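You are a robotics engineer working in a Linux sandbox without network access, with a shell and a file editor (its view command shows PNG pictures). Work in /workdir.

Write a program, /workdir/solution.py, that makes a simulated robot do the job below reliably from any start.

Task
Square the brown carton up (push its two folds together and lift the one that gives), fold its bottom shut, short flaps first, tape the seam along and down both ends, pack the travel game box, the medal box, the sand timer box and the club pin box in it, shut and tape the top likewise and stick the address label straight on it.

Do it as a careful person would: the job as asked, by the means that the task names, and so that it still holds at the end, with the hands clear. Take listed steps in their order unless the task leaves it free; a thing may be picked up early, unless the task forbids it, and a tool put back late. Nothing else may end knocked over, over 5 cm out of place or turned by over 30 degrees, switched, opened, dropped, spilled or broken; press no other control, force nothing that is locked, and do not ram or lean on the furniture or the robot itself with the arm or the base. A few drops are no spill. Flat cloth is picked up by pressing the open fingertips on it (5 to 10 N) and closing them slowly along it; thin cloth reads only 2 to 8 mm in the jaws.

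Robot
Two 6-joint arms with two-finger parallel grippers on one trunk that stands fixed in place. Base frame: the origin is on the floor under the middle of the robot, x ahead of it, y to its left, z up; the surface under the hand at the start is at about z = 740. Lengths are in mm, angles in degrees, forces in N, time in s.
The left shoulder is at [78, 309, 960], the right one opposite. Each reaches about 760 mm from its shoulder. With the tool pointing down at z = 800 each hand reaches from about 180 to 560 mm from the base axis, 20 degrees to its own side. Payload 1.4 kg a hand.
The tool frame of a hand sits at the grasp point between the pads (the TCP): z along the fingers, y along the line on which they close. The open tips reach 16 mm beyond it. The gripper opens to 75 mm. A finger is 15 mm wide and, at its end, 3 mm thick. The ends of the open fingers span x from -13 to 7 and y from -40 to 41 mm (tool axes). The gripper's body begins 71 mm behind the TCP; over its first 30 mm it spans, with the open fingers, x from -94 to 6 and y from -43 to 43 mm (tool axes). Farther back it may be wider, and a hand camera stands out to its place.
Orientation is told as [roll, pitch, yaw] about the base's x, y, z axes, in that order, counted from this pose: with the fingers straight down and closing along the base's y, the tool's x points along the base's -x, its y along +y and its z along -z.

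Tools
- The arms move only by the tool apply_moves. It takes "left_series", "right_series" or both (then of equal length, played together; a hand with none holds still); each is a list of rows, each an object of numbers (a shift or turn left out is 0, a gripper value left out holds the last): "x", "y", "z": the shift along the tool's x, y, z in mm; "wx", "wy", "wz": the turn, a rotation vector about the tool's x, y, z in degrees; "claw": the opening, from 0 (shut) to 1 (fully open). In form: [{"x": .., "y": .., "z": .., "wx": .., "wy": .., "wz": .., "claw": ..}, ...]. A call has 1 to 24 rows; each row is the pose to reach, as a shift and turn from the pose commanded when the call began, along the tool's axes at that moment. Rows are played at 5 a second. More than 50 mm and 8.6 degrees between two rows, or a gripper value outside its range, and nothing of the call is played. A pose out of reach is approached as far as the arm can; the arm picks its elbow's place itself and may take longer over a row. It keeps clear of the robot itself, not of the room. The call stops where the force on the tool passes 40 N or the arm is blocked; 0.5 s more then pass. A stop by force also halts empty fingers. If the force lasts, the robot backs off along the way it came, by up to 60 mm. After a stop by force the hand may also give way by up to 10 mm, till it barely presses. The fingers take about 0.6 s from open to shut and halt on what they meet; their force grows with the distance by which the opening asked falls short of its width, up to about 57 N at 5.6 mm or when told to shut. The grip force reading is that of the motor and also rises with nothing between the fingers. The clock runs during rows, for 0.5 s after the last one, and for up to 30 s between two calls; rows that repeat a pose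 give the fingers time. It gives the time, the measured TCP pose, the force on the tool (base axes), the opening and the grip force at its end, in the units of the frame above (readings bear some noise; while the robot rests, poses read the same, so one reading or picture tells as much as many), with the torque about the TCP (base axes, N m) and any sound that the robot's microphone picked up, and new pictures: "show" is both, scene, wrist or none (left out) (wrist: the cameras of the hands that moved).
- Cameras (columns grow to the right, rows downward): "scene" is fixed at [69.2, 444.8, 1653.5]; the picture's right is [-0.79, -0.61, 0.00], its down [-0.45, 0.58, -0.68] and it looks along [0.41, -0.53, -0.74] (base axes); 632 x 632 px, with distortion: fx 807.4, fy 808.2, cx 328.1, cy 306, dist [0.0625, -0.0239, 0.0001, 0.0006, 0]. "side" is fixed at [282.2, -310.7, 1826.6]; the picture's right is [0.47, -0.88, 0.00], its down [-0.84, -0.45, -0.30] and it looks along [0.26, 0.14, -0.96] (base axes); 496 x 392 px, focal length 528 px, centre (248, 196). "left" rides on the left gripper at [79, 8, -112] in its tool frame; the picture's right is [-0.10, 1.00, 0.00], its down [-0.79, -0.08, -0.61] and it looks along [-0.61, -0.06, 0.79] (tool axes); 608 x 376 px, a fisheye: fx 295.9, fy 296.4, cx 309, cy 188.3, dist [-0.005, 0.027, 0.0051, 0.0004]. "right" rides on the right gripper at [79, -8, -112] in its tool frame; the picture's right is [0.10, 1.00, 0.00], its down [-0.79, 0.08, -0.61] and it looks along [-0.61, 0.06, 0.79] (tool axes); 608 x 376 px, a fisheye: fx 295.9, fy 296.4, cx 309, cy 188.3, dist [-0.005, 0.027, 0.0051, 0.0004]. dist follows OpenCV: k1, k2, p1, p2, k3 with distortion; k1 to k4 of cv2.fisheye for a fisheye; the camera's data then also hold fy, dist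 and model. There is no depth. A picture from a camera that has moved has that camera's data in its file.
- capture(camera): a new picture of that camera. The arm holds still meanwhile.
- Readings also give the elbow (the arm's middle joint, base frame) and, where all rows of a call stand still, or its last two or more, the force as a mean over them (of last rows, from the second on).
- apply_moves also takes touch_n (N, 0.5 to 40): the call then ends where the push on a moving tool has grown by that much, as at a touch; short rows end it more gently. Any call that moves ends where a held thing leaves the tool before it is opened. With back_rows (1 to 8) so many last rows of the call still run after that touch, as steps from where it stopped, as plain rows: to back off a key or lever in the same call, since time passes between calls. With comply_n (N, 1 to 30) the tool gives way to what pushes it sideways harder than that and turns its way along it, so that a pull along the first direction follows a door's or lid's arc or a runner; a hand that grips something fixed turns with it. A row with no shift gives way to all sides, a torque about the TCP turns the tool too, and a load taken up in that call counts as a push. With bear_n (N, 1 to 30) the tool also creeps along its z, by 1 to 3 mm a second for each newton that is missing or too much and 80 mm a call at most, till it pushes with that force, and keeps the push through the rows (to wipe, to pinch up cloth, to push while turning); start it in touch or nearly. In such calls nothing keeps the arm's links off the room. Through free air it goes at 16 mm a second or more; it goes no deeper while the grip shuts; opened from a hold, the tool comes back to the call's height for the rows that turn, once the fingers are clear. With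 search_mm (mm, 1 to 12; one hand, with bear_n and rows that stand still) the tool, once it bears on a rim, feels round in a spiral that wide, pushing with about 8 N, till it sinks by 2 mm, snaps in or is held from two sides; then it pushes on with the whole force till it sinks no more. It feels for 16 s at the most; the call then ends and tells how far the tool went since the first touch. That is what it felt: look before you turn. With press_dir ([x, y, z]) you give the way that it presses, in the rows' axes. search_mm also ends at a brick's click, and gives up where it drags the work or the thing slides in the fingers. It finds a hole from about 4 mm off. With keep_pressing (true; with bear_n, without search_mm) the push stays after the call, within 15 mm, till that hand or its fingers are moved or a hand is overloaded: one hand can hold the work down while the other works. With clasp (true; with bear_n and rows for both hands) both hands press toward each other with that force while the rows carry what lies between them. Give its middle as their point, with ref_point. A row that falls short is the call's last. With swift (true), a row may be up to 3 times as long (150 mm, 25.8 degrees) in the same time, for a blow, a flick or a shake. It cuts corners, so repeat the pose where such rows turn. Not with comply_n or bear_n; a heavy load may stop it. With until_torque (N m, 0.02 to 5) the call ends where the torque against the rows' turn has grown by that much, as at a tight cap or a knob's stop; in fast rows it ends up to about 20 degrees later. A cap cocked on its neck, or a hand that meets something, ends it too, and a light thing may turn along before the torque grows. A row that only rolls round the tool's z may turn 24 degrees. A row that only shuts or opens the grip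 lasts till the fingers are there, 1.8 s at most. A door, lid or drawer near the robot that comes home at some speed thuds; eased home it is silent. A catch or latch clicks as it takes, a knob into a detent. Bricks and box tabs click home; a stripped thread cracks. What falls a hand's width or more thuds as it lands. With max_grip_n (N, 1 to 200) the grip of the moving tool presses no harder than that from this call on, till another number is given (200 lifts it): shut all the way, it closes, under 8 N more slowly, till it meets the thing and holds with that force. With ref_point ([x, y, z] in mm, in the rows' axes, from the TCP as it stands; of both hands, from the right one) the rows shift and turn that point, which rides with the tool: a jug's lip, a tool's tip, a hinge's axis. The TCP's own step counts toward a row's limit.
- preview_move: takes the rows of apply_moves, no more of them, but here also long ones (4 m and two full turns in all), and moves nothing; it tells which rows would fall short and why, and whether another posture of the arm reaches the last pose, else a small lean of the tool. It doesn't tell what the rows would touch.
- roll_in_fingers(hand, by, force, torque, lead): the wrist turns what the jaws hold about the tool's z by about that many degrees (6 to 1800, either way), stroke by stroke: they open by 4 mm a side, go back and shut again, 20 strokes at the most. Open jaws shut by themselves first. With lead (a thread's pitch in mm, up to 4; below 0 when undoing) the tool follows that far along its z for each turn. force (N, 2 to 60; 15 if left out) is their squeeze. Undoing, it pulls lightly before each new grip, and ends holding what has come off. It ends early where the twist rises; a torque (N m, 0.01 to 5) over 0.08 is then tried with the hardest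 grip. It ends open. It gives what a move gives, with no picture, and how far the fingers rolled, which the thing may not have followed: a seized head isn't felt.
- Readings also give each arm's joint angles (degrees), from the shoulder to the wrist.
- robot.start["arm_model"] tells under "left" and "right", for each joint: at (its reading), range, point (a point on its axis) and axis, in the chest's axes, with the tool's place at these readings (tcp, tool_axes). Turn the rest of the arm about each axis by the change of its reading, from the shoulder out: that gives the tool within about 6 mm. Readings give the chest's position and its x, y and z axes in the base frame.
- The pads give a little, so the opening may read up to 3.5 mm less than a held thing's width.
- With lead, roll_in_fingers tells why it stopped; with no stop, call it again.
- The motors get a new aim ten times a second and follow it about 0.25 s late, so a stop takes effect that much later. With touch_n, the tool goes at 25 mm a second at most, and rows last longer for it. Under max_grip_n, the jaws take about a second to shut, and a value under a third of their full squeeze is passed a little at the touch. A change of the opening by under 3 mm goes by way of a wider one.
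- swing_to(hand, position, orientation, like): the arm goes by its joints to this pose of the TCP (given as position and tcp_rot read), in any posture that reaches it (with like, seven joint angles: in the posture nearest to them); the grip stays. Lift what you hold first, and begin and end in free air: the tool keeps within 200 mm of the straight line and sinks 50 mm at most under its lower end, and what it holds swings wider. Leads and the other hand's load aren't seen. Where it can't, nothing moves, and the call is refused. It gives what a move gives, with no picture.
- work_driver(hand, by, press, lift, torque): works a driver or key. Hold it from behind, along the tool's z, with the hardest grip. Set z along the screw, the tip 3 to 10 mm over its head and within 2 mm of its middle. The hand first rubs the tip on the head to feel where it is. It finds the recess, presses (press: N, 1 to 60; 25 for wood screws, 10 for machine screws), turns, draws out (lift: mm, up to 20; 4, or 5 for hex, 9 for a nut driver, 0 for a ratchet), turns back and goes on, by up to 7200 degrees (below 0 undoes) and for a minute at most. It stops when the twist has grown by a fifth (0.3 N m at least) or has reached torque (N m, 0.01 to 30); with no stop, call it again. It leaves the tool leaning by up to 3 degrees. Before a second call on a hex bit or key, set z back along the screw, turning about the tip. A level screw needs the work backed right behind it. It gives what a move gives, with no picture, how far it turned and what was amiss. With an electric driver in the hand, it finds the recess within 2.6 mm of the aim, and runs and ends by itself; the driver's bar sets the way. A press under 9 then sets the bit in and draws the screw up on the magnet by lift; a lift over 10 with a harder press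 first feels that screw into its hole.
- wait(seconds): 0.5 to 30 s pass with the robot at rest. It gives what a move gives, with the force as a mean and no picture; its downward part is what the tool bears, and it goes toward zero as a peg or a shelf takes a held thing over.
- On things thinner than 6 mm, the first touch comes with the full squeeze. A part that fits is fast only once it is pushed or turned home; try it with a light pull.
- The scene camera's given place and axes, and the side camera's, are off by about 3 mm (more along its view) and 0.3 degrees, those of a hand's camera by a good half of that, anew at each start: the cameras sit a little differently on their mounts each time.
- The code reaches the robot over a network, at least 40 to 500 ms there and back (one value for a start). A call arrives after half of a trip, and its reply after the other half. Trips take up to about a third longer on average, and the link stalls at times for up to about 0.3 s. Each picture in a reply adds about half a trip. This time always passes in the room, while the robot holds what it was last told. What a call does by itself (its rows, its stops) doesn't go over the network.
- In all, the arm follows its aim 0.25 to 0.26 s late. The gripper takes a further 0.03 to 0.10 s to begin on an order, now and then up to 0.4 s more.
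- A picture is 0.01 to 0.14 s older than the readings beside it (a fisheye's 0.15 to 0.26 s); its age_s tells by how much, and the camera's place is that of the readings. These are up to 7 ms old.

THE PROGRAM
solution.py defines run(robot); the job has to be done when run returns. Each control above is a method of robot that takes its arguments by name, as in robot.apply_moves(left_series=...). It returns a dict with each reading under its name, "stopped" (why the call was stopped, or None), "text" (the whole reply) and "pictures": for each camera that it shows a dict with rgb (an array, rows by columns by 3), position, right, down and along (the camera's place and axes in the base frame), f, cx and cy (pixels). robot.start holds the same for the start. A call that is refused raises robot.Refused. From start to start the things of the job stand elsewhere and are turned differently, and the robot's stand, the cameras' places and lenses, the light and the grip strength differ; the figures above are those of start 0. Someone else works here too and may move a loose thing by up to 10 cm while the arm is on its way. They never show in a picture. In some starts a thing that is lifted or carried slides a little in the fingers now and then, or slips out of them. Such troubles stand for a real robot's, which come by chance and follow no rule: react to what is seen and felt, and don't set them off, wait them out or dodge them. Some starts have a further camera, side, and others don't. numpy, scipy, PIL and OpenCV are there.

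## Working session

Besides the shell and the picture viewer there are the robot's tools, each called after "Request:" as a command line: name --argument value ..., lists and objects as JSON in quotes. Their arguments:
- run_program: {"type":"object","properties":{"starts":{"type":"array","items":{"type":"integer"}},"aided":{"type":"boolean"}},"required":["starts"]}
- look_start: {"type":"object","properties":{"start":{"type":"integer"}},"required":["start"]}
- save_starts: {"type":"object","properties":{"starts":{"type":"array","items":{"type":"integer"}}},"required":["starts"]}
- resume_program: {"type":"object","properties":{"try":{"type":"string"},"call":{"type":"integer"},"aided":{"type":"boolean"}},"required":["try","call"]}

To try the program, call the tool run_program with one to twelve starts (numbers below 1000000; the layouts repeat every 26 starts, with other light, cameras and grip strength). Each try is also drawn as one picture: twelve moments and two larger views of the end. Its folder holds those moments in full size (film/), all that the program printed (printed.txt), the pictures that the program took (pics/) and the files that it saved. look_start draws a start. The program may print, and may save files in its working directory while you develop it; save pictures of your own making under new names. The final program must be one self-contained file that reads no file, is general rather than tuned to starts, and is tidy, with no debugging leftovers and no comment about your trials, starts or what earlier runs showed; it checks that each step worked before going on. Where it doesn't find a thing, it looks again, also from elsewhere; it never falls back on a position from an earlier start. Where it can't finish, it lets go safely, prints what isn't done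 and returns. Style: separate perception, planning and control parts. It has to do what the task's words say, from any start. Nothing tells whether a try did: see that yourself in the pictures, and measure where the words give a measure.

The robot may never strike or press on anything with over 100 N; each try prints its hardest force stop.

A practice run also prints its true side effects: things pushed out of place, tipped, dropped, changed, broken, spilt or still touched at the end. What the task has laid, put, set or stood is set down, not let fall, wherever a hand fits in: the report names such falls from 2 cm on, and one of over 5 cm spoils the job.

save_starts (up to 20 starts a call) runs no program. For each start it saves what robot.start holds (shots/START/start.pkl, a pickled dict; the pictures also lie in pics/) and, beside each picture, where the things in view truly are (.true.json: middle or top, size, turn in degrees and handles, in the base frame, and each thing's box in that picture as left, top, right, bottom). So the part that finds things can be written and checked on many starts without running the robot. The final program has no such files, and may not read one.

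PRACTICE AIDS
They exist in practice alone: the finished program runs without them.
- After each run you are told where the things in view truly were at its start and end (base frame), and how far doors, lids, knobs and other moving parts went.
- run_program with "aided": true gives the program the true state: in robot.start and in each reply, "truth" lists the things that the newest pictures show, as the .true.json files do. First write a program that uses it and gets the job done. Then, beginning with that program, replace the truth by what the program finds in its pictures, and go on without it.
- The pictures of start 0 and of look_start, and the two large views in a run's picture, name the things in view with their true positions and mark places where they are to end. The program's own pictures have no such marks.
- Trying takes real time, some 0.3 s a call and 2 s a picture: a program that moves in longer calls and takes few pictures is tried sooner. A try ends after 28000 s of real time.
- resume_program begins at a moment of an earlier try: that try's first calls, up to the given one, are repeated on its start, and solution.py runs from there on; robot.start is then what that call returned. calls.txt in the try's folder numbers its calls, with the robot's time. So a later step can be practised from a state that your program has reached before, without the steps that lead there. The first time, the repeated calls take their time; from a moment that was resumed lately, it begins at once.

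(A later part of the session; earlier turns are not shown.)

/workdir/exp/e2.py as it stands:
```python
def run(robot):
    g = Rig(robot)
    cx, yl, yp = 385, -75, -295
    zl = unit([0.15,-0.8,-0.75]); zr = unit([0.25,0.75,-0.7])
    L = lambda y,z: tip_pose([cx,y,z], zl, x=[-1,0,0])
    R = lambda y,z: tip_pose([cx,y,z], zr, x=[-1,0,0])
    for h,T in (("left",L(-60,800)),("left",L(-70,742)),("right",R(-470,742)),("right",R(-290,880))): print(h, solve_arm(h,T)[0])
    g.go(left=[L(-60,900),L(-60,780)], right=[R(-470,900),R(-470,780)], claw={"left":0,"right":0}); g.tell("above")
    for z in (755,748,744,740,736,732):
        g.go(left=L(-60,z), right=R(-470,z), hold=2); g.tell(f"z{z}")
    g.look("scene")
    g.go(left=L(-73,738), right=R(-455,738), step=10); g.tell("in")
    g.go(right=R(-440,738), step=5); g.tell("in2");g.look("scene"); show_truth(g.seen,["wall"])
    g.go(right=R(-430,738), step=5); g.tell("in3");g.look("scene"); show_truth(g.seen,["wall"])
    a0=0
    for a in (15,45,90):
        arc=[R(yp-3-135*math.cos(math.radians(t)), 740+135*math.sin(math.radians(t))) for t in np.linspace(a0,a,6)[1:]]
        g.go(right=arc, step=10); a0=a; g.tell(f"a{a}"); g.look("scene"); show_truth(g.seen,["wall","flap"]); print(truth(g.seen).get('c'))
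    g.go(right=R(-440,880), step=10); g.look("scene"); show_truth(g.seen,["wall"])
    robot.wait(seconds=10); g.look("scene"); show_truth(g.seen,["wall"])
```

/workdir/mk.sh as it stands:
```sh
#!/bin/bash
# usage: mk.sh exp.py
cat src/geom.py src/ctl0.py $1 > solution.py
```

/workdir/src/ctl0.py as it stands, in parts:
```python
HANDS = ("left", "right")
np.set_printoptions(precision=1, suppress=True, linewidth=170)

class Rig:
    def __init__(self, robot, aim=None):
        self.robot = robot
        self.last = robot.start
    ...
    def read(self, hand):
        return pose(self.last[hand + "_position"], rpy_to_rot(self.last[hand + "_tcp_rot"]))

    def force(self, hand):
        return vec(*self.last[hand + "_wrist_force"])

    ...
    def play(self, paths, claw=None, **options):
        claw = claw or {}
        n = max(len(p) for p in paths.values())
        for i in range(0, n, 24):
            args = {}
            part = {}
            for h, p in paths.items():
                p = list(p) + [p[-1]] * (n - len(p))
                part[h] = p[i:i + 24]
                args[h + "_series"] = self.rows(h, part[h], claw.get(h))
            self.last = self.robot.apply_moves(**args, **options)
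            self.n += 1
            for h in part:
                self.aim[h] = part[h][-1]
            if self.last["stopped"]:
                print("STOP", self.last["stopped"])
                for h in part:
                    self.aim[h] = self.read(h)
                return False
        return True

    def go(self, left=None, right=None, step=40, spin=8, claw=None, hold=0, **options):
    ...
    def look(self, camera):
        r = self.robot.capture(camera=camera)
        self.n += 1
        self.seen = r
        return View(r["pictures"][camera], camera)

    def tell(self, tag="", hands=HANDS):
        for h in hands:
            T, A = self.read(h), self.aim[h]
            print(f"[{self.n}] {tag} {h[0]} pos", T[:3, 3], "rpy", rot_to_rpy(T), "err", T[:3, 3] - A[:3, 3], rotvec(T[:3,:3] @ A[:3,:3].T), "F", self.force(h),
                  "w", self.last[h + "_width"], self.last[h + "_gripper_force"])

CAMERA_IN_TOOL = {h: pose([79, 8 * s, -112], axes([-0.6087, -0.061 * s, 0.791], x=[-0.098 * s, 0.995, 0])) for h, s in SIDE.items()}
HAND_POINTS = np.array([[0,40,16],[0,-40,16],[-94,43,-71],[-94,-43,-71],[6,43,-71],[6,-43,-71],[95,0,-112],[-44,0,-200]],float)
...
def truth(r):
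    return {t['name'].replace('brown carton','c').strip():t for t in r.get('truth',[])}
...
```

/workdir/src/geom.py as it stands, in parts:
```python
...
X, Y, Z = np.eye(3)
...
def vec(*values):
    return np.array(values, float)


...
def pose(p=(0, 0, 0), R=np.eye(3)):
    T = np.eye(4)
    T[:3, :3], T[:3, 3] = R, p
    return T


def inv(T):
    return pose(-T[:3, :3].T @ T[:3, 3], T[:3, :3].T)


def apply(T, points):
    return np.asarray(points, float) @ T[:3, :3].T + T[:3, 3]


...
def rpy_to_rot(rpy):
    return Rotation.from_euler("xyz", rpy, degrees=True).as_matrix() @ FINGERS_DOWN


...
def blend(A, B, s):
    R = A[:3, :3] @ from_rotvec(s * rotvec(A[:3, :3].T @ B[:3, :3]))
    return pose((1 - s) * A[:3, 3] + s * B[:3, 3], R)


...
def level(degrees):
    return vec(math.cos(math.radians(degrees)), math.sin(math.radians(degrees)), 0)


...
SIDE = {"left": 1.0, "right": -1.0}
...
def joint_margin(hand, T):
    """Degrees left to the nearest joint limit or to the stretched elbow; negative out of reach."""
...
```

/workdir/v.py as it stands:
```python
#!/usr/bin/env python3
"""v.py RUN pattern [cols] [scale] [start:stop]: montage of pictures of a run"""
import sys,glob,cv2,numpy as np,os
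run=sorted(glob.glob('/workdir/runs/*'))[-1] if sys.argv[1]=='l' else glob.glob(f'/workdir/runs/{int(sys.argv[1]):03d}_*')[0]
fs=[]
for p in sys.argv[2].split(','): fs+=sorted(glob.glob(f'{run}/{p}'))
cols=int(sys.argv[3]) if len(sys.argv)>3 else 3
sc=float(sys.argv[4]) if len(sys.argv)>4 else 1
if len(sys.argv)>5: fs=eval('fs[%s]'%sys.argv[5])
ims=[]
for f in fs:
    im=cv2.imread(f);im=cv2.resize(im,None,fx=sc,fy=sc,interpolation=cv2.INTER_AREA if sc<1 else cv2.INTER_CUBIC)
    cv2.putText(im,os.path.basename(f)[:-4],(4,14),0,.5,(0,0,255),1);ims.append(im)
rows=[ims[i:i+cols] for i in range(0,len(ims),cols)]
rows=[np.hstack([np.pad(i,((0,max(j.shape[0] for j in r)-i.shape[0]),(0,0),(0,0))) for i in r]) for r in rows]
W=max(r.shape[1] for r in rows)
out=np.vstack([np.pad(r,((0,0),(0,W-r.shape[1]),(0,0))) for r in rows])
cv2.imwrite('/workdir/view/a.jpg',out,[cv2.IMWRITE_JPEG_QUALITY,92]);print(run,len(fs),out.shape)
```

View /workdir/view/a.jpg

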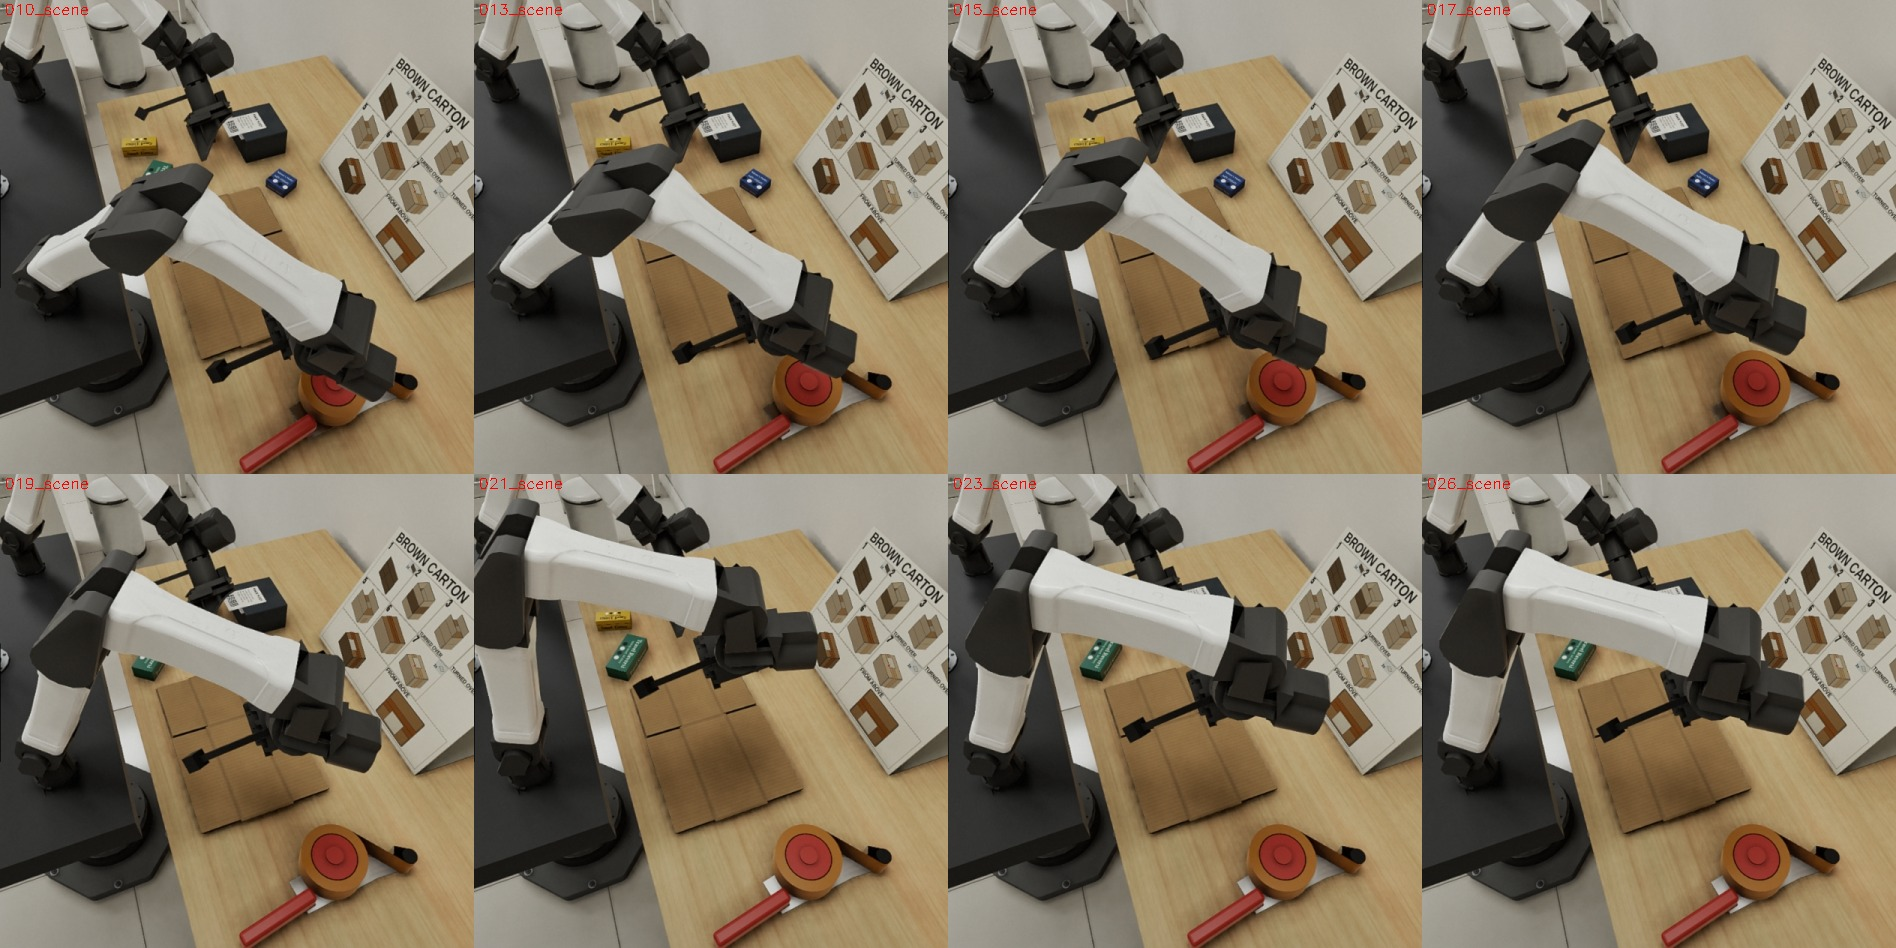

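```bash
cd /workdir; python3 - <<'EOF'
s=open('src/ctl0.py').read()
s=s.replace('''HANDS = ("left", "right")''','''HANDS = ("left", "right")
import builtins
_LOG = open("log.txt", "a")
def print(*a, **k):
    builtins.print(*a, **k, file=_LOG, flush=True)
''')
s=s.replace('''            self.n += 1
            for h in part:''','''            self.n += 1
            extra = [l for l in self.last["text"].split("\\n") if not l.startswith(("time", "left_", "right_", "chest", "left joints", "right joints"))]
            if extra: print("  TEXT", extra)
            for h in part:''')
open('src/ctl0.py','w').write(s)
s=open('exp/e2.py').read()
s=s.replace('right=[R(-470,900),R(-470,780)]','right=[R(-380,880),R(-470,800),R(-470,780)]').replace('g.look("scene")','g.look("side")').replace('R(-440,880)','R(-400,860)')
s=s.replace('g.go(left=L(-60,z), right=R(-470,z), hold=2)','g.go(left=L(-60,z), right=R(-470,z), hold=2)').replace('(755,748,744,740,736,732)','(752,744,738,732,726)')
open('exp/e2.py','w').write(s)
EOF
./mk.sh exp/e2.py; cat > l.sh <<'EOF'
#!/bin/bash
d=$(ls -d /workdir/runs/* | tail -1); cat $d/log.txt
EOF
chmod +x l.sh
```

```text
(no output)
```

Request:
run_program --starts '[19]' --aided true

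```text
start 19: the program ran to its end; ended at 40 s after 22 calls; force stops 0; side effects: prize carton is still touched; picture: runs/007_start19/film.png
truly, at the start (base frame, mm): brown carton middle [385.0, -185.0, 742.0], turned -90.0 degrees; travel game box middle [277.0, 9.0, 757.0], turned -129.0 degrees; brown carton inside top [340.0, -185.0, 818.0], turned -90.0 degrees; medal box middle [562.0, -93.0, 753.0], turned -63.0 degrees; sand timer box middle [274.0, 145.0, 757.0], turned 165.0 degrees; club pin box middle [452.0, 147.0, 752.0], turned -104.0 degrees; address label middle [526.0, 70.0, 815.0], turned -90.0 degrees; brown carton left bottom flap middle [300.0, -150.0, 748.0], turned to 0.0 degrees (shut 90.0, open 0.0); brown carton front bottom flap middle [296.0, -185.0, 742.0], turned to 0.0 degrees (shut 90.0, open 0.0); brown carton left wall middle [385.0, -150.0, 748.0], turned to 2.0 degrees (shut 90.0, open 0.0); label feeder middle [561.0, 70.0, 777.0], turned -90.0 degrees; brown carton left top flap middle [470.0, -150.0, 748.0], turned to 0.0 degrees (shut 90.0, open 0.0); brown carton back bottom flap middle [296.0, -335.0, 751.0], turned to 0.0 degrees (shut 90.0, open 0.0); brown carton front top flap middle [474.0, -185.0, 742.0], turned to 0.0 degrees (shut 90.0, open 0.0); brown carton back wall middle [385.0, -335.0, 751.0], turned to 178.0 degrees (shut 90.0, open 0.0); brown carton right bottom flap middle [300.0, -370.0, 744.0], turned to -0.0 degrees (shut 90.0, open 0.0)
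truly, at the end (base frame, mm): brown carton middle [385.0, -174.0, 742.0], turned -90.0 degrees; travel game box middle [277.0, 9.0, 757.0], turned -129.0 degrees; brown carton inside top [340.0, -174.0, 819.0], turned -90.0 degrees; medal box middle [562.0, -93.0, 753.0], turned -63.0 degrees; sand timer box middle [274.0, 145.0, 757.0], turned 165.0 degrees; club pin box middle [452.0, 147.0, 752.0], turned -104.0 degrees; address label middle [526.0, 70.0, 815.0], turned -90.0 degrees; brown carton left wall middle [385.0, -139.0, 748.0], turned to 2.0 degrees (shut 90.0, open 0.0); brown carton left top flap middle [470.0, -139.0, 748.0], turned to 0.0 degrees (shut 90.0, open 0.0); brown carton left bottom flap middle [300.0, -139.0, 748.0], turned to 0.0 degrees (shut 90.0, open 0.0); brown carton right wall middle [384.0, -359.0, 744.0], turned to 2.0 degrees (shut 90.0, open 0.0); brown carton back wall middle [384.0, -324.0, 751.0], turned to 178.0 degrees (shut 90.0, open 0.0); brown carton front top flap middle [474.0, -174.0, 742.0], turned to 0.0 degrees (shut 90.0, open 0.0); brown carton right bottom flap middle [299.0, -359.0, 744.0], turned to -0.0 degrees (shut 90.0, open 0.0); brown carton front bottom flap middle [296.0, -174.0, 742.0], turned to 0.0 degrees (shut 90.0, open 0.0); brown carton right top flap middle [469.0, -359.0, 744.0], turned to -0.0 degrees (shut 90.0, open 0.0)
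truly, parts that move: brown carton left bottom flap turns from 90 (shut) to 0 (open) degrees: 0 at the start, 0 to 0 on the way, 0 at the end; brown carton front bottom flap turns from 90 (shut) to 0 (open) degrees: 0 at the start, 0 to 0 on the way, 0 at the end; brown carton left wall turns from 90 (shut) to 0 (open) degrees: 2 at the start, 2 to 2 on the way, 2 at the end; brown carton left top flap turns from 90 (shut) to 0 (open) degrees: 0 at the start, 0 to 0 on the way, 0 at the end; brown carton back bottom flap turns from 90 (shut) to 0 (open) degrees: 0 at the start, 0 to 0 on the way, 0 at the end; brown carton front top flap turns from 90 (shut) to 0 (open) degrees: 0 at the start, 0 to 0 on the way, 0 at the end; brown carton back wall turns from 90 (shut) to 0 (open) degrees: 178 at the start, 178 to 178 on the way, 178 at the end; brown carton right bottom flap turns from 90 (shut) to 0 (open) degrees: -0 at the start, -0 to -0 on the way, -0 at the end
```

```bash
cd /workdir; ./l.sh; ./v.py l 'pics/*side.png' 4 0.9 1:
```

```text
left [ 33.1  39.2 109.3  -5.4  57.9  47.4]
left [ 34.2  49.6 107.7 -14.7  58.6  48.5]
right [-43.4  66.4  68.1  71.   47.3 -47.6]
right [-21.4  24.6 107.1  51.6  41.6 -16.9]
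[1] above l pos [384.  -48.3 793.1] rpy [-46.8  -5.8   6. ] err [1.2 0.1 2.3] [ 0.4 -0.4  0.3] F [ 1.4 -0.8  0.6] w 0.0 39.7
[1] above r pos [ 382.9 -480.7  794. ] rpy [ 47.9  -9.5 -10.2] err [1.7 0.7 3.4] [ 0.1 -0.2 -0.1] F [-3.4  4.5  1.6] w 0.0 40.3
[2] z752 l pos [382.4 -47.5 763.4] rpy [-46.6  -5.5   5.9] err [-0.4  0.9  0.6] [ 0.5 -0.1  0.2] F [0.1 0.2 0.7] w 0.0 40.4
[2] z752 r pos [ 382.8 -479.7  772.1] rpy [ 48.4  -9.4 -10.4] err [1.6 1.7 9.5] [ 0.6 -0.2 -0.2] F [-1.2  1.6  3.3] w 0.0 39.7
[3] z744 l pos [382.5 -48.1 762.2] rpy [-47.5  -5.1   5.5] err [-0.3  0.3  7.4] [-0.4  0.2 -0.2] F [-2.5  2.7  3.1] w 0.0 40.0
[3] z744 r pos [ 383.1 -479.6  771.6] rpy [ 48.5  -9.5 -10.4] err [ 1.9  1.8 17. ] [ 0.6 -0.3 -0.2] F [-1.8  2.5  5.1] w 0.0 40.2
[4] z738 l pos [383.7 -49.3 761.5] rpy [-48.2  -5.1   5.4] err [ 0.9 -0.9 12.7] [-1.1  0.1 -0.4] F [-2.2  3.8  5.7] w 0.0 40.2
[4] z738 r pos [ 383.1 -479.9  771.6] rpy [ 48.7  -9.2 -10.5] err [ 1.9  1.5 23. ] [ 0.9 -0.1 -0.3] F [-3.3  3.3  8.9] w 0.0 39.9
[5] z732 l pos [384.9 -49.9 760.8] rpy [-49.2  -4.7   5.2] err [ 2.1 -1.5 18. ] [-2.1  0.4 -0.7] F [-2.7  4.3  6.8] w 0.0 40.3
[5] z732 r pos [ 383.6 -480.2  771.2] rpy [ 48.8  -9.3 -10.5] err [ 2.4  1.2 28.6] [ 1.  -0.2 -0.2] F [-2.8  1.8 10.2] w 0.0 39.8
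[6] z726 l pos [385.6 -51.2 759.9] rpy [-49.9  -4.8   5. ] err [ 2.8 -2.8 23.1] [-2.8  0.3 -0.9] F [-2.8  5.8  9.4] w 0.0 39.4
[6] z726 r pos [ 384.4 -480.5  771. ] rpy [ 49.   -9.6 -10.7] err [ 3.2  0.9 34.4] [ 1.1 -0.5 -0.4] F [-4.6  3.  12.2] w 0.0 40.3
[8] in l pos [389.2 -57.5 761.9] rpy [-48.5  -5.1   6. ] err [ 6.4  3.9 13.1] [-1.4  0.1  0.2] F [-1.   5.1  5. ] w 0.0 39.8
[8] in r pos [ 386.7 -473.3  768.9] rpy [ 48.6 -11.4 -11.5] err [ 5.5 -6.9 20.3] [ 0.4 -2.2 -1.3] F [ 0.2 -5.3  7.8] w 0.0 39.8
[9] in2 l pos [389.1 -58.  761.8] rpy [-48.5  -5.1   6. ] err [ 6.3  3.4 13. ] [-1.4  0.1  0.2] F [-0.7  4.1  5.5] w 0.0 39.6
[9] in2 r pos [ 390.8 -464.   765.9] rpy [ 47.3 -12.8 -11. ] err [  9.6 -12.6  17.3] [-1.1 -3.4 -1. ] F [ 0.1 -4.4  7.7] w 0.0 39.4
   T: right wall=2; left wall=2; back wall=178
[11] in3 l pos [388.9 -58.4 761.8] rpy [-48.5  -5.2   6. ] err [ 6.1  3.  13. ] [-1.4 -0.   0.2] F [-0.8  3.7  4.9] w 0.0 39.6
[11] in3 r pos [ 392.4 -457.8  764.8] rpy [ 46.8 -13.4 -10.9] err [ 11.2 -16.4  16.2] [-1.7 -3.9 -1. ] F [-0.7 -6.1  6.2] w 0.0 39.4
   T: right wall=2; left wall=2; back wall=178
[13] a15 l pos [388.8 -58.7 761.8] rpy [-48.5  -5.2   5.9] err [ 6.   2.7 13. ] [-1.4 -0.   0.1] F [-1.4  5.8  5.4] w 0.0 39.9
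[13] a15 r pos [ 382.3 -439.6  784.2] rpy [ 48.4  -9.9 -10.4] err [ 1.1  0.2 -1.3] [ 0.5 -0.7 -0.2] F [ 5.3 -5.7 -3.4] w 0.0 40.4
   T: right wall=2; left wall=2; left top flap=0; back wall=178; right bottom flap=-0; right top flap=-0; left bottom flap=0; front top flap=0
{'name': 'brown carton', 'centre': [385.0, -173.0, 742.0], 'size': [220.0, 101.0, 4.0], 'yaw': -90.0, 'tilt': 0, 'foot_top_z': [740.0, 744.0]}
[15] a45 l pos [388.8 -58.9 761.8] rpy [-48.5  -5.2   5.9] err [ 6.   2.5 13. ] [-1.4 -0.   0.1] F [-0.5  4.4  5.9] w 0.0 39.9
[15] a45 r pos [ 380.  -406.2  844.3] rpy [ 47.7  -9.2 -10. ] err [-1.2 -1.4 -1.8] [-0.1  0.1  0.1] F [ 4.1 -6.3 -1.6] w 0.0 39.5
   T: left wall=2; right wall=2; left top flap=0; back wall=178; left bottom flap=0; right bottom flap=-0; right top flap=-0; front top flap=0; back bottom flap=0
{'name': 'brown carton', 'centre': [385.0, -173.0, 742.0], 'size': [220.0, 101.0, 4.0], 'yaw': -90.0, 'tilt': 0, 'foot_top_z': [740.0, 744.0]}
[17] a90 l pos [388.9 -59.  761.9] rpy [-48.6  -5.3   5.9] err [ 6.1  2.4 13.1] [-1.5 -0.1  0.1] F [-0.7  4.4  5.6] w 0.0 39.5
[17] a90 r pos [ 380.4 -311.3  884.1] rpy [ 47.6  -9.  -10. ] err [-0.8 -1.9 -1.5] [-0.1  0.3  0.1] F [ 2.4 -1.7 -0.8] w 0.0 39.8
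   T: left wall=2; left top flap=0; left bottom flap=0; back wall=178; right wall=2; front top flap=0; back bottom flap=0; front bottom flap=0; back top flap=0
{'name': 'brown carton', 'centre': [385.0, -173.0, 742.0], 'size': [220.0, 101.0, 4.0], 'yaw': -90.0, 'tilt': 0, 'foot_top_z': [740.0, 744.0]}
   T: left wall=2; right wall=2; back wall=178
   T: left wall=2; right wall=2; back wall=178
/workdir/runs/007_start19 8 (706, 1784, 3)
```

View /workdir/view/a.jpg

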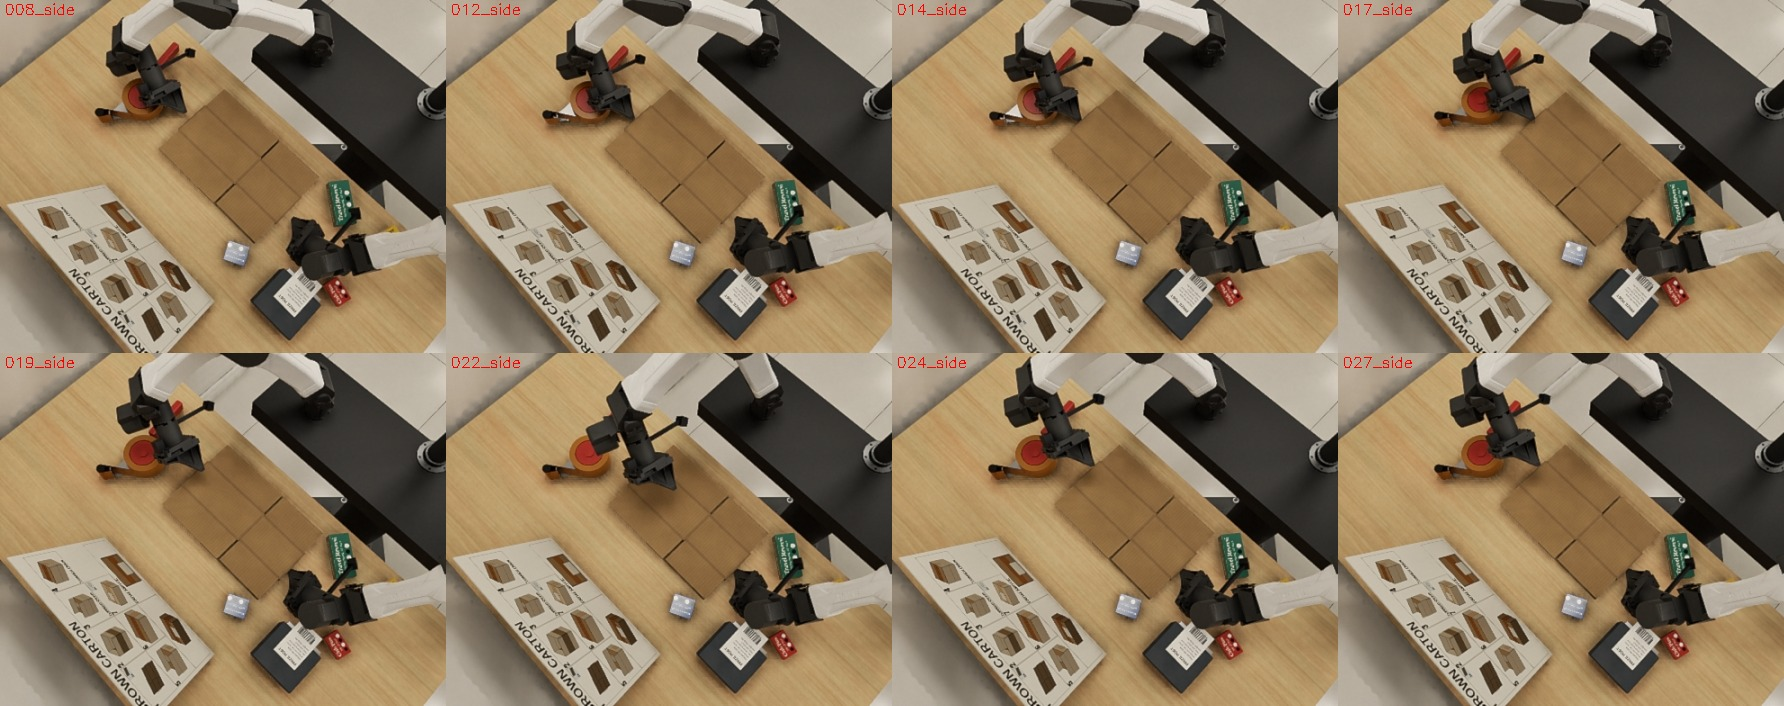

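```bash
cd /workdir
cat > exp/e3.py <<'EOF'
import pickle
def run(robot):
    g = Rig(robot)
    T0 = truth(g.look("scene") and g.seen); T0.update(truth(g.look("side") and g.seen))
    c = T0['c']; ctr = vec(*c['centre']) + 75*level(c['yaw'])
    rng = np.random.default_rng(1)
    data=[]
    park = {h: pose([250, 430*SIDE[h], 980], rpy_to_rot([0,-10,0])) for h in HANDS}
    g.go(left=park["left"], right=park["right"])
    g.look("scene")
    for h in HANDS:
        k=0; tries=0
        while k<16 and tries<20000:
            tries+=1
            p = vec(rng.uniform(200,520), rng.uniform(-250,200) if h=="left" else rng.uniform(-520,0), rng.uniform(870,1080))
            R = rpy_to_rot([rng.uniform(-55,55), rng.uniform(-50,20), rng.uniform(-100,100)])
            T = pose(p,R); C = T @ CAMERA_IN_TOOL[h]
            d = apply(inv(C), ctr); a = np.degrees(np.arctan2([d[0],d[1]], d[2]))
            if abs(a[0])>25 or not -22<a[1]<2 or np.linalg.norm(d)>480: continue
            path=[blend(g.aim[h],T,s) for s in np.linspace(0,1,20)]
            if min(joint_margin(h,P) for P in path)<4 or min(apply(P,HAND_POINTS)[:,2].min() for P in path)<860: continue
            if min(apply(P,HAND_POINTS)[:,0].min() for P in path)<190 and k>0: continue
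            if max(apply(P,HAND_POINTS)[:,0].max() for P in path)>640: continue
            g.go(**{h:T}, hold=2); v=g.look(h); k+=1
            data.append(dict(hand=h, pic=g.seen["pictures"][h], q=g.last[h+"_joint angles"], read=g.read(h), aim=g.aim[h], F=g.force(h)))
            g.tell(hands=[h])
        g.go(**{h:[pose([330,100*SIDE[h],980], rpy_to_rot([0,-20,0])),park[h]]})
    pickle.dump(dict(data=data,truth=T0), open("data.pkl","wb"))
EOF
./mk.sh exp/e3.py
```

```text
(no output)
```

Request:
run_program --starts '[19,14]' --aided true

```text
start 19: the program ran to its end; ended at 69 s after 40 calls; force stops 0; side effects: none; picture: runs/008_start19/film.png
truly, at the start (base frame, mm): brown carton middle [385.0, -185.0, 742.0], turned -90.0 degrees; travel game box middle [277.0, 9.0, 757.0], turned -129.0 degrees; brown carton inside top [340.0, -185.0, 818.0], turned -90.0 degrees; medal box middle [562.0, -93.0, 753.0], turned -63.0 degrees; sand timer box middle [274.0, 145.0, 757.0], turned 165.0 degrees; club pin box middle [452.0, 147.0, 752.0], turned -104.0 degrees; address label middle [526.0, 70.0, 815.0], turned -90.0 degrees; brown carton left bottom flap middle [300.0, -150.0, 748.0], turned to 0.0 degrees (shut 90.0, open 0.0); brown carton front bottom flap middle [296.0, -185.0, 742.0], turned to 0.0 degrees (shut 90.0, open 0.0); brown carton left wall middle [385.0, -150.0, 748.0], turned to 2.0 degrees (shut 90.0, open 0.0); label feeder middle [561.0, 70.0, 777.0], turned -90.0 degrees; brown carton left top flap middle [470.0, -150.0, 748.0], turned to 0.0 degrees (shut 90.0, open 0.0); brown carton back bottom flap middle [296.0, -335.0, 751.0], turned to 0.0 degrees (shut 90.0, open 0.0); brown carton front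 top flap middle [474.0, -185.0, 742.0], turned to 0.0 degrees (shut 90.0, open 0.0); brown carton back wall middle [385.0, -335.0, 751.0], turned to 178.0 degrees (shut 90.0, open 0.0); brown carton right bottom flap middle [300.0, -370.0, 744.0], turned to -0.0 degrees (shut 90.0, open 0.0)
truly, at the end (base frame, mm): brown carton middle [385.0, -185.0, 742.0], turned -90.0 degrees; travel game box middle [277.0, 9.0, 757.0], turned -129.0 degrees; brown carton inside top [340.0, -185.0, 818.0], turned -90.0 degrees; medal box middle [562.0, -93.0, 753.0], turned -63.0 degrees; sand timer box middle [274.0, 145.0, 757.0], turned 165.0 degrees; club pin box middle [452.0, 147.0, 752.0], turned -104.0 degrees; address label middle [526.0, 70.0, 815.0], turned -90.0 degrees; brown carton right bottom flap middle [300.0, -370.0, 744.0], turned to -0.0 degrees (shut 90.0, open 0.0); brown carton back bottom flap middle [296.0, -335.0, 751.0], turned to 0.0 degrees (shut 90.0, open 0.0); brown carton right wall middle [385.0, -370.0, 744.0], turned to 2.0 degrees (shut 90.0, open 0.0); brown carton back wall middle [385.0, -335.0, 751.0], turned to 178.0 degrees (shut 90.0, open 0.0); red tape gun middle [414.0, -586.0, 769.0], turned 10.0 degrees; brown carton right top flap middle [470.0, -370.0, 744.0], turned to -0.0 degrees (shut 90.0, open 0.0); brown carton back top flap middle [474.0, -335.0, 751.0], turned to 0.0 degrees (shut 90.0, open 0.0); brown carton front bottom flap middle [296.0, -185.0, 742.0], turned to 0.0 degrees (shut 90.0, open 0.0); brown carton left bottom flap middle [300.0, -150.0, 748.0], turned to 0.0 degrees (shut 90.0, open 0.0)
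truly, parts that move: brown carton left bottom flap turns from 90 (shut) to 0 (open) degrees: 0 at the start, 0 to 0 on the way, 0 at the end; brown carton front bottom flap turns from 90 (shut) to 0 (open) degrees: 0 at the start, 0 to 0 on the way, 0 at the end; brown carton left wall turns from 90 (shut) to 0 (open) degrees: 2 at the start, 2 to 2 on the way, 2 at the end; brown carton left top flap turns from 90 (shut) to 0 (open) degrees: 0 at the start, 0 to 0 on the way, 0 at the end; brown carton back bottom flap turns from 90 (shut) to 0 (open) degrees: 0 at the start, 0 to 0 on the way, 0 at the end; brown carton front top flap turns from 90 (shut) to 0 (open) degrees: 0 at the start, 0 to 0 on the way, 0 at the end; brown carton back wall turns from 90 (shut) to 0 (open) degrees: 178 at the start, 178 to 178 on the way, 178 at the end; brown carton right bottom flap turns from 90 (shut) to 0 (open) degrees: -0 at the start, -0 to -0 on the way, -0 at the end

start 14: the program ran to its end; ended at 25 s after 10 calls; force stops 0; side effects: none; picture: runs/008_start14/film.png
truly, at the start (base frame, mm): brown carton middle [435.0, -135.0, 742.0], turned -90.0 degrees; travel game box middle [530.0, 232.0, 757.0], turned 179.0 degrees; brown carton inside top [390.0, -135.0, 818.0], turned -90.0 degrees; medal box middle [467.0, 23.0, 753.0], turned 122.0 degrees; sand timer box middle [414.0, 152.0, 757.0], turned -31.0 degrees; club pin box middle [294.0, 83.0, 752.0], turned -119.0 degrees; address label middle [576.0, 120.0, 815.0], turned -90.0 degrees; brown carton front bottom flap middle [346.0, -135.0, 742.0], turned to 0.0 degrees (shut 90.0, open 0.0); brown carton back bottom flap middle [346.0, -285.0, 751.0], turned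 to 0.0 degrees (shut 90.0, open 0.0); brown carton left bottom flap middle [350.0, -100.0, 748.0], turned to 0.0 degrees (shut 90.0, open 0.0); brown carton back wall middle [435.0, -285.0, 751.0], turned to 178.0 degrees (shut 90.0, open 0.0); brown carton left wall middle [435.0, -100.0, 748.0], turned to 2.0 degrees (shut 90.0, open 0.0); brown carton right bottom flap middle [350.0, -320.0, 744.0], turned to -0.0 degrees (shut 90.0, open 0.0); brown carton right wall middle [435.0, -320.0, 744.0], turned to 2.0 degrees (shut 90.0, open 0.0); brown carton front top flap middle [524.0, -135.0, 742.0], turned to 0.0 degrees (shut 90.0, open 0.0); brown carton left top flap middle [520.0, -100.0, 748.0], turned to 0.0 degrees (shut 90.0, open 0.0)
truly, at the end (base frame, mm): travel game box middle [530.0, 232.0, 757.0], turned 179.0 degrees; brown carton inside top [390.0, -135.0, 818.0], turned -90.0 degrees; medal box middle [467.0, 23.0, 753.0], turned 122.0 degrees; sand timer box middle [414.0, 152.0, 757.0], turned -31.0 degrees; club pin box middle [294.0, 83.0, 752.0], turned -119.0 degrees; address label middle [576.0, 120.0, 815.0], turned -90.0 degrees; brown carton back bottom flap middle [346.0, -285.0, 751.0], turned to 0.0 degrees (shut 90.0, open 0.0); brown carton right bottom flap middle [350.0, -320.0, 744.0], turned to -0.0 degrees (shut 90.0, open 0.0); brown carton back wall middle [435.0, -285.0, 751.0], turned to 178.0 degrees (shut 90.0, open 0.0); brown carton right wall middle [435.0, -320.0, 744.0], turned to 2.0 degrees (shut 90.0, open 0.0); brown carton front bottom flap middle [346.0, -135.0, 742.0], turned to 0.0 degrees (shut 90.0, open 0.0); brown carton left bottom flap middle [350.0, -100.0, 748.0], turned to 0.0 degrees (shut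 90.0, open 0.0); brown carton back top flap middle [524.0, -285.0, 751.0], turned to 0.0 degrees (shut 90.0, open 0.0); brown carton right top flap middle [520.0, -320.0, 744.0], turned to -0.0 degrees (shut 90.0, open 0.0); brown carton left wall middle [435.0, -100.0, 748.0], turned to 2.0 degrees (shut 90.0, open 0.0); brown carton front top flap middle [524.0, -135.0, 742.0], turned to 0.0 degrees (shut 90.0, open 0.0)
truly, parts that move: brown carton front bottom flap turns from 90 (shut) to 0 (open) degrees: 0 at the start, 0 to 0 on the way, 0 at the end; brown carton back bottom flap turns from 90 (shut) to 0 (open) degrees: 0 at the start, 0 to 0 on the way, 0 at the end; brown carton left bottom flap turns from 90 (shut) to 0 (open) degrees: 0 at the start, 0 to 0 on the way, 0 at the end; brown carton back wall turns from 90 (shut) to 0 (open) degrees: 178 at the start, 178 to 178 on the way, 178 at the end; brown carton left wall turns from 90 (shut) to 0 (open) degrees: 2 at the start, 2 to 2 on the way, 2 at the end; brown carton right bottom flap turns from 90 (shut) to 0 (open) degrees: -0 at the start, -0 to -0 on the way, -0 at the end; brown carton right wall turns from 90 (shut) to 0 (open) degrees: 2 at the start, 2 to 2 on the way, 2 at the end; brown carton front top flap turns from 90 (shut) to 0 (open) degrees: 0 at the start, 0 to 0 on the way, 0 at the end
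```

```bash
cd /workdir; ./l.sh | cut -c1-120 | head -20; ./v.py l 'pics/*left.png,pics/*right.png' 4 0.75 1::3
```

```text
[6]  l pos [421.9 -25.4 888. ] rpy [ -1.2 -35.4 -73. ] err [ 1.2 -0.6  1.8] [-0.3 -0.1  0.5] F [-1.4  1.3 -0.1] w 74.9 0
[8]  l pos [255.4 -31.4 946.1] rpy [ 13.2 -14.7 -92.6] err [-0.4  0.3 -2.9] [ 0.4  0.3 -0.1] F [-0.7 -0.5  0.1] w 74.9 0
[10]  l pos [262.2 -35.3 949.7] rpy [ 12.6 -31.9 -80. ] err [-1.  -0.  -1.3] [ 0.6  0.  -0.1] F [-0.6  3.  -2. ] w 74.9 
[12]  l pos [ 318.7 -103.1 1022.9] rpy [-20.   -2.1   7.4] err [ 0.2 -0.2  2.3] [-0.1 -0.7 -0.3] F [-1.7  2.4 -1.2] w 74
[14]  l pos [ 305.4 -166.7 1006.2] rpy [-35.6  18.3  15.2] err [-2.2 -0.9 -4.2] [ 0.7  0.2 -0.2] F [-0.5  1.2 -1.6] w 74
[16]  l pos [378.3  15.1 902.1] rpy [-39.8 -34.3 -34.5] err [-0.2 -0.6 -2.1] [0.4 0.4 0.5] F [ 1.6 -0.7  0. ] w 74.9 0.0
[18]  l pos [ 349.1 -206.1  951.9] rpy [-40.4  14.   48. ] err [0.3 1.1 2.3] [-0.2 -0.3 -0.1] F [0.4 0.4 0. ] w 74.9 0.0
[20]  l pos [397.8 -24.4 967.1] rpy [-16.5 -33.9 -80.9] err [-0.7 -1.4  2. ] [-0.3  0.2  0.1] F [-2.1  0.7 -1.7] w 74.9 
[22]  l pos [275.1 -51.6 968.6] rpy [-31.4 -31.3 -35.1] err [ 0.6  0.1 -1.1] [0.2 0.4 0.1] F [ 1.4 -0.2  1.1] w 74.9 0.0
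[24]  l pos [ 311.  -101.   936.1] rpy [  7.1 -15.4 -23.6] err [ 0.9 -0.6  2.3] [-0.7 -0.1 -0. ] F [-1.2  1.8  0.2] w 74
[26]  l pos [294.5 -38.1 992.7] rpy [ -3.9  -9.7 -22.1] err [ 0.1  0.1 -2.3] [ 0.7 -0.1  0.4] F [ 0.4 -1.9  0.5] w 74.9 
[28]  l pos [334.4 -38.6 944.7] rpy [-12.2 -24.9 -38.6] err [-0.6  0.4 -3.1] [0.6 0.5 0.3] F [ 0.8 -2.1  0. ] w 74.9 0.1
[30]  l pos [400.5 -25.8 915.2] rpy [ -7.4 -22.1 -84. ] err [-0.  -0.8  1.7] [-0.1 -0.3  0.2] F [-2.6  2.6 -0.3] w 74.9 
[32]  l pos [254.8 -48.2 946.1] rpy [-36.4 -13.1 -62.1] err [ 1.1  1.2 -2.3] [ 0.6  0.2 -0. ] F [ 5.4 -4.2  2. ] w 74.9 
[34]  l pos [499.7 -30.5 880.4] rpy [  4.1 -22.7 -78.7] err [-3.6  1.3 -1.2] [ 0.2  0.6 -0. ] F [-1.3  0.6 -0.7] w 74.9 
[36]  l pos [401.    6.  925.5] rpy [ -9.1 -26.  -84.7] err [ 1.2 -0.7 -2. ] [0.3 0.  0.1] F [-0.4 -0.7 -0.8] w 74.9 0.1
[39]  r pos [ 239.2 -205.6  921.5] rpy [  2.4 -13.1 -19.9] err [0.4 0.2 1.8] [ 0.2 -0.3 -0. ] F [ 0.1 -0.7  0.3] w 74.9 
/workdir/runs/008_start19 6 (564, 1824, 3)
```

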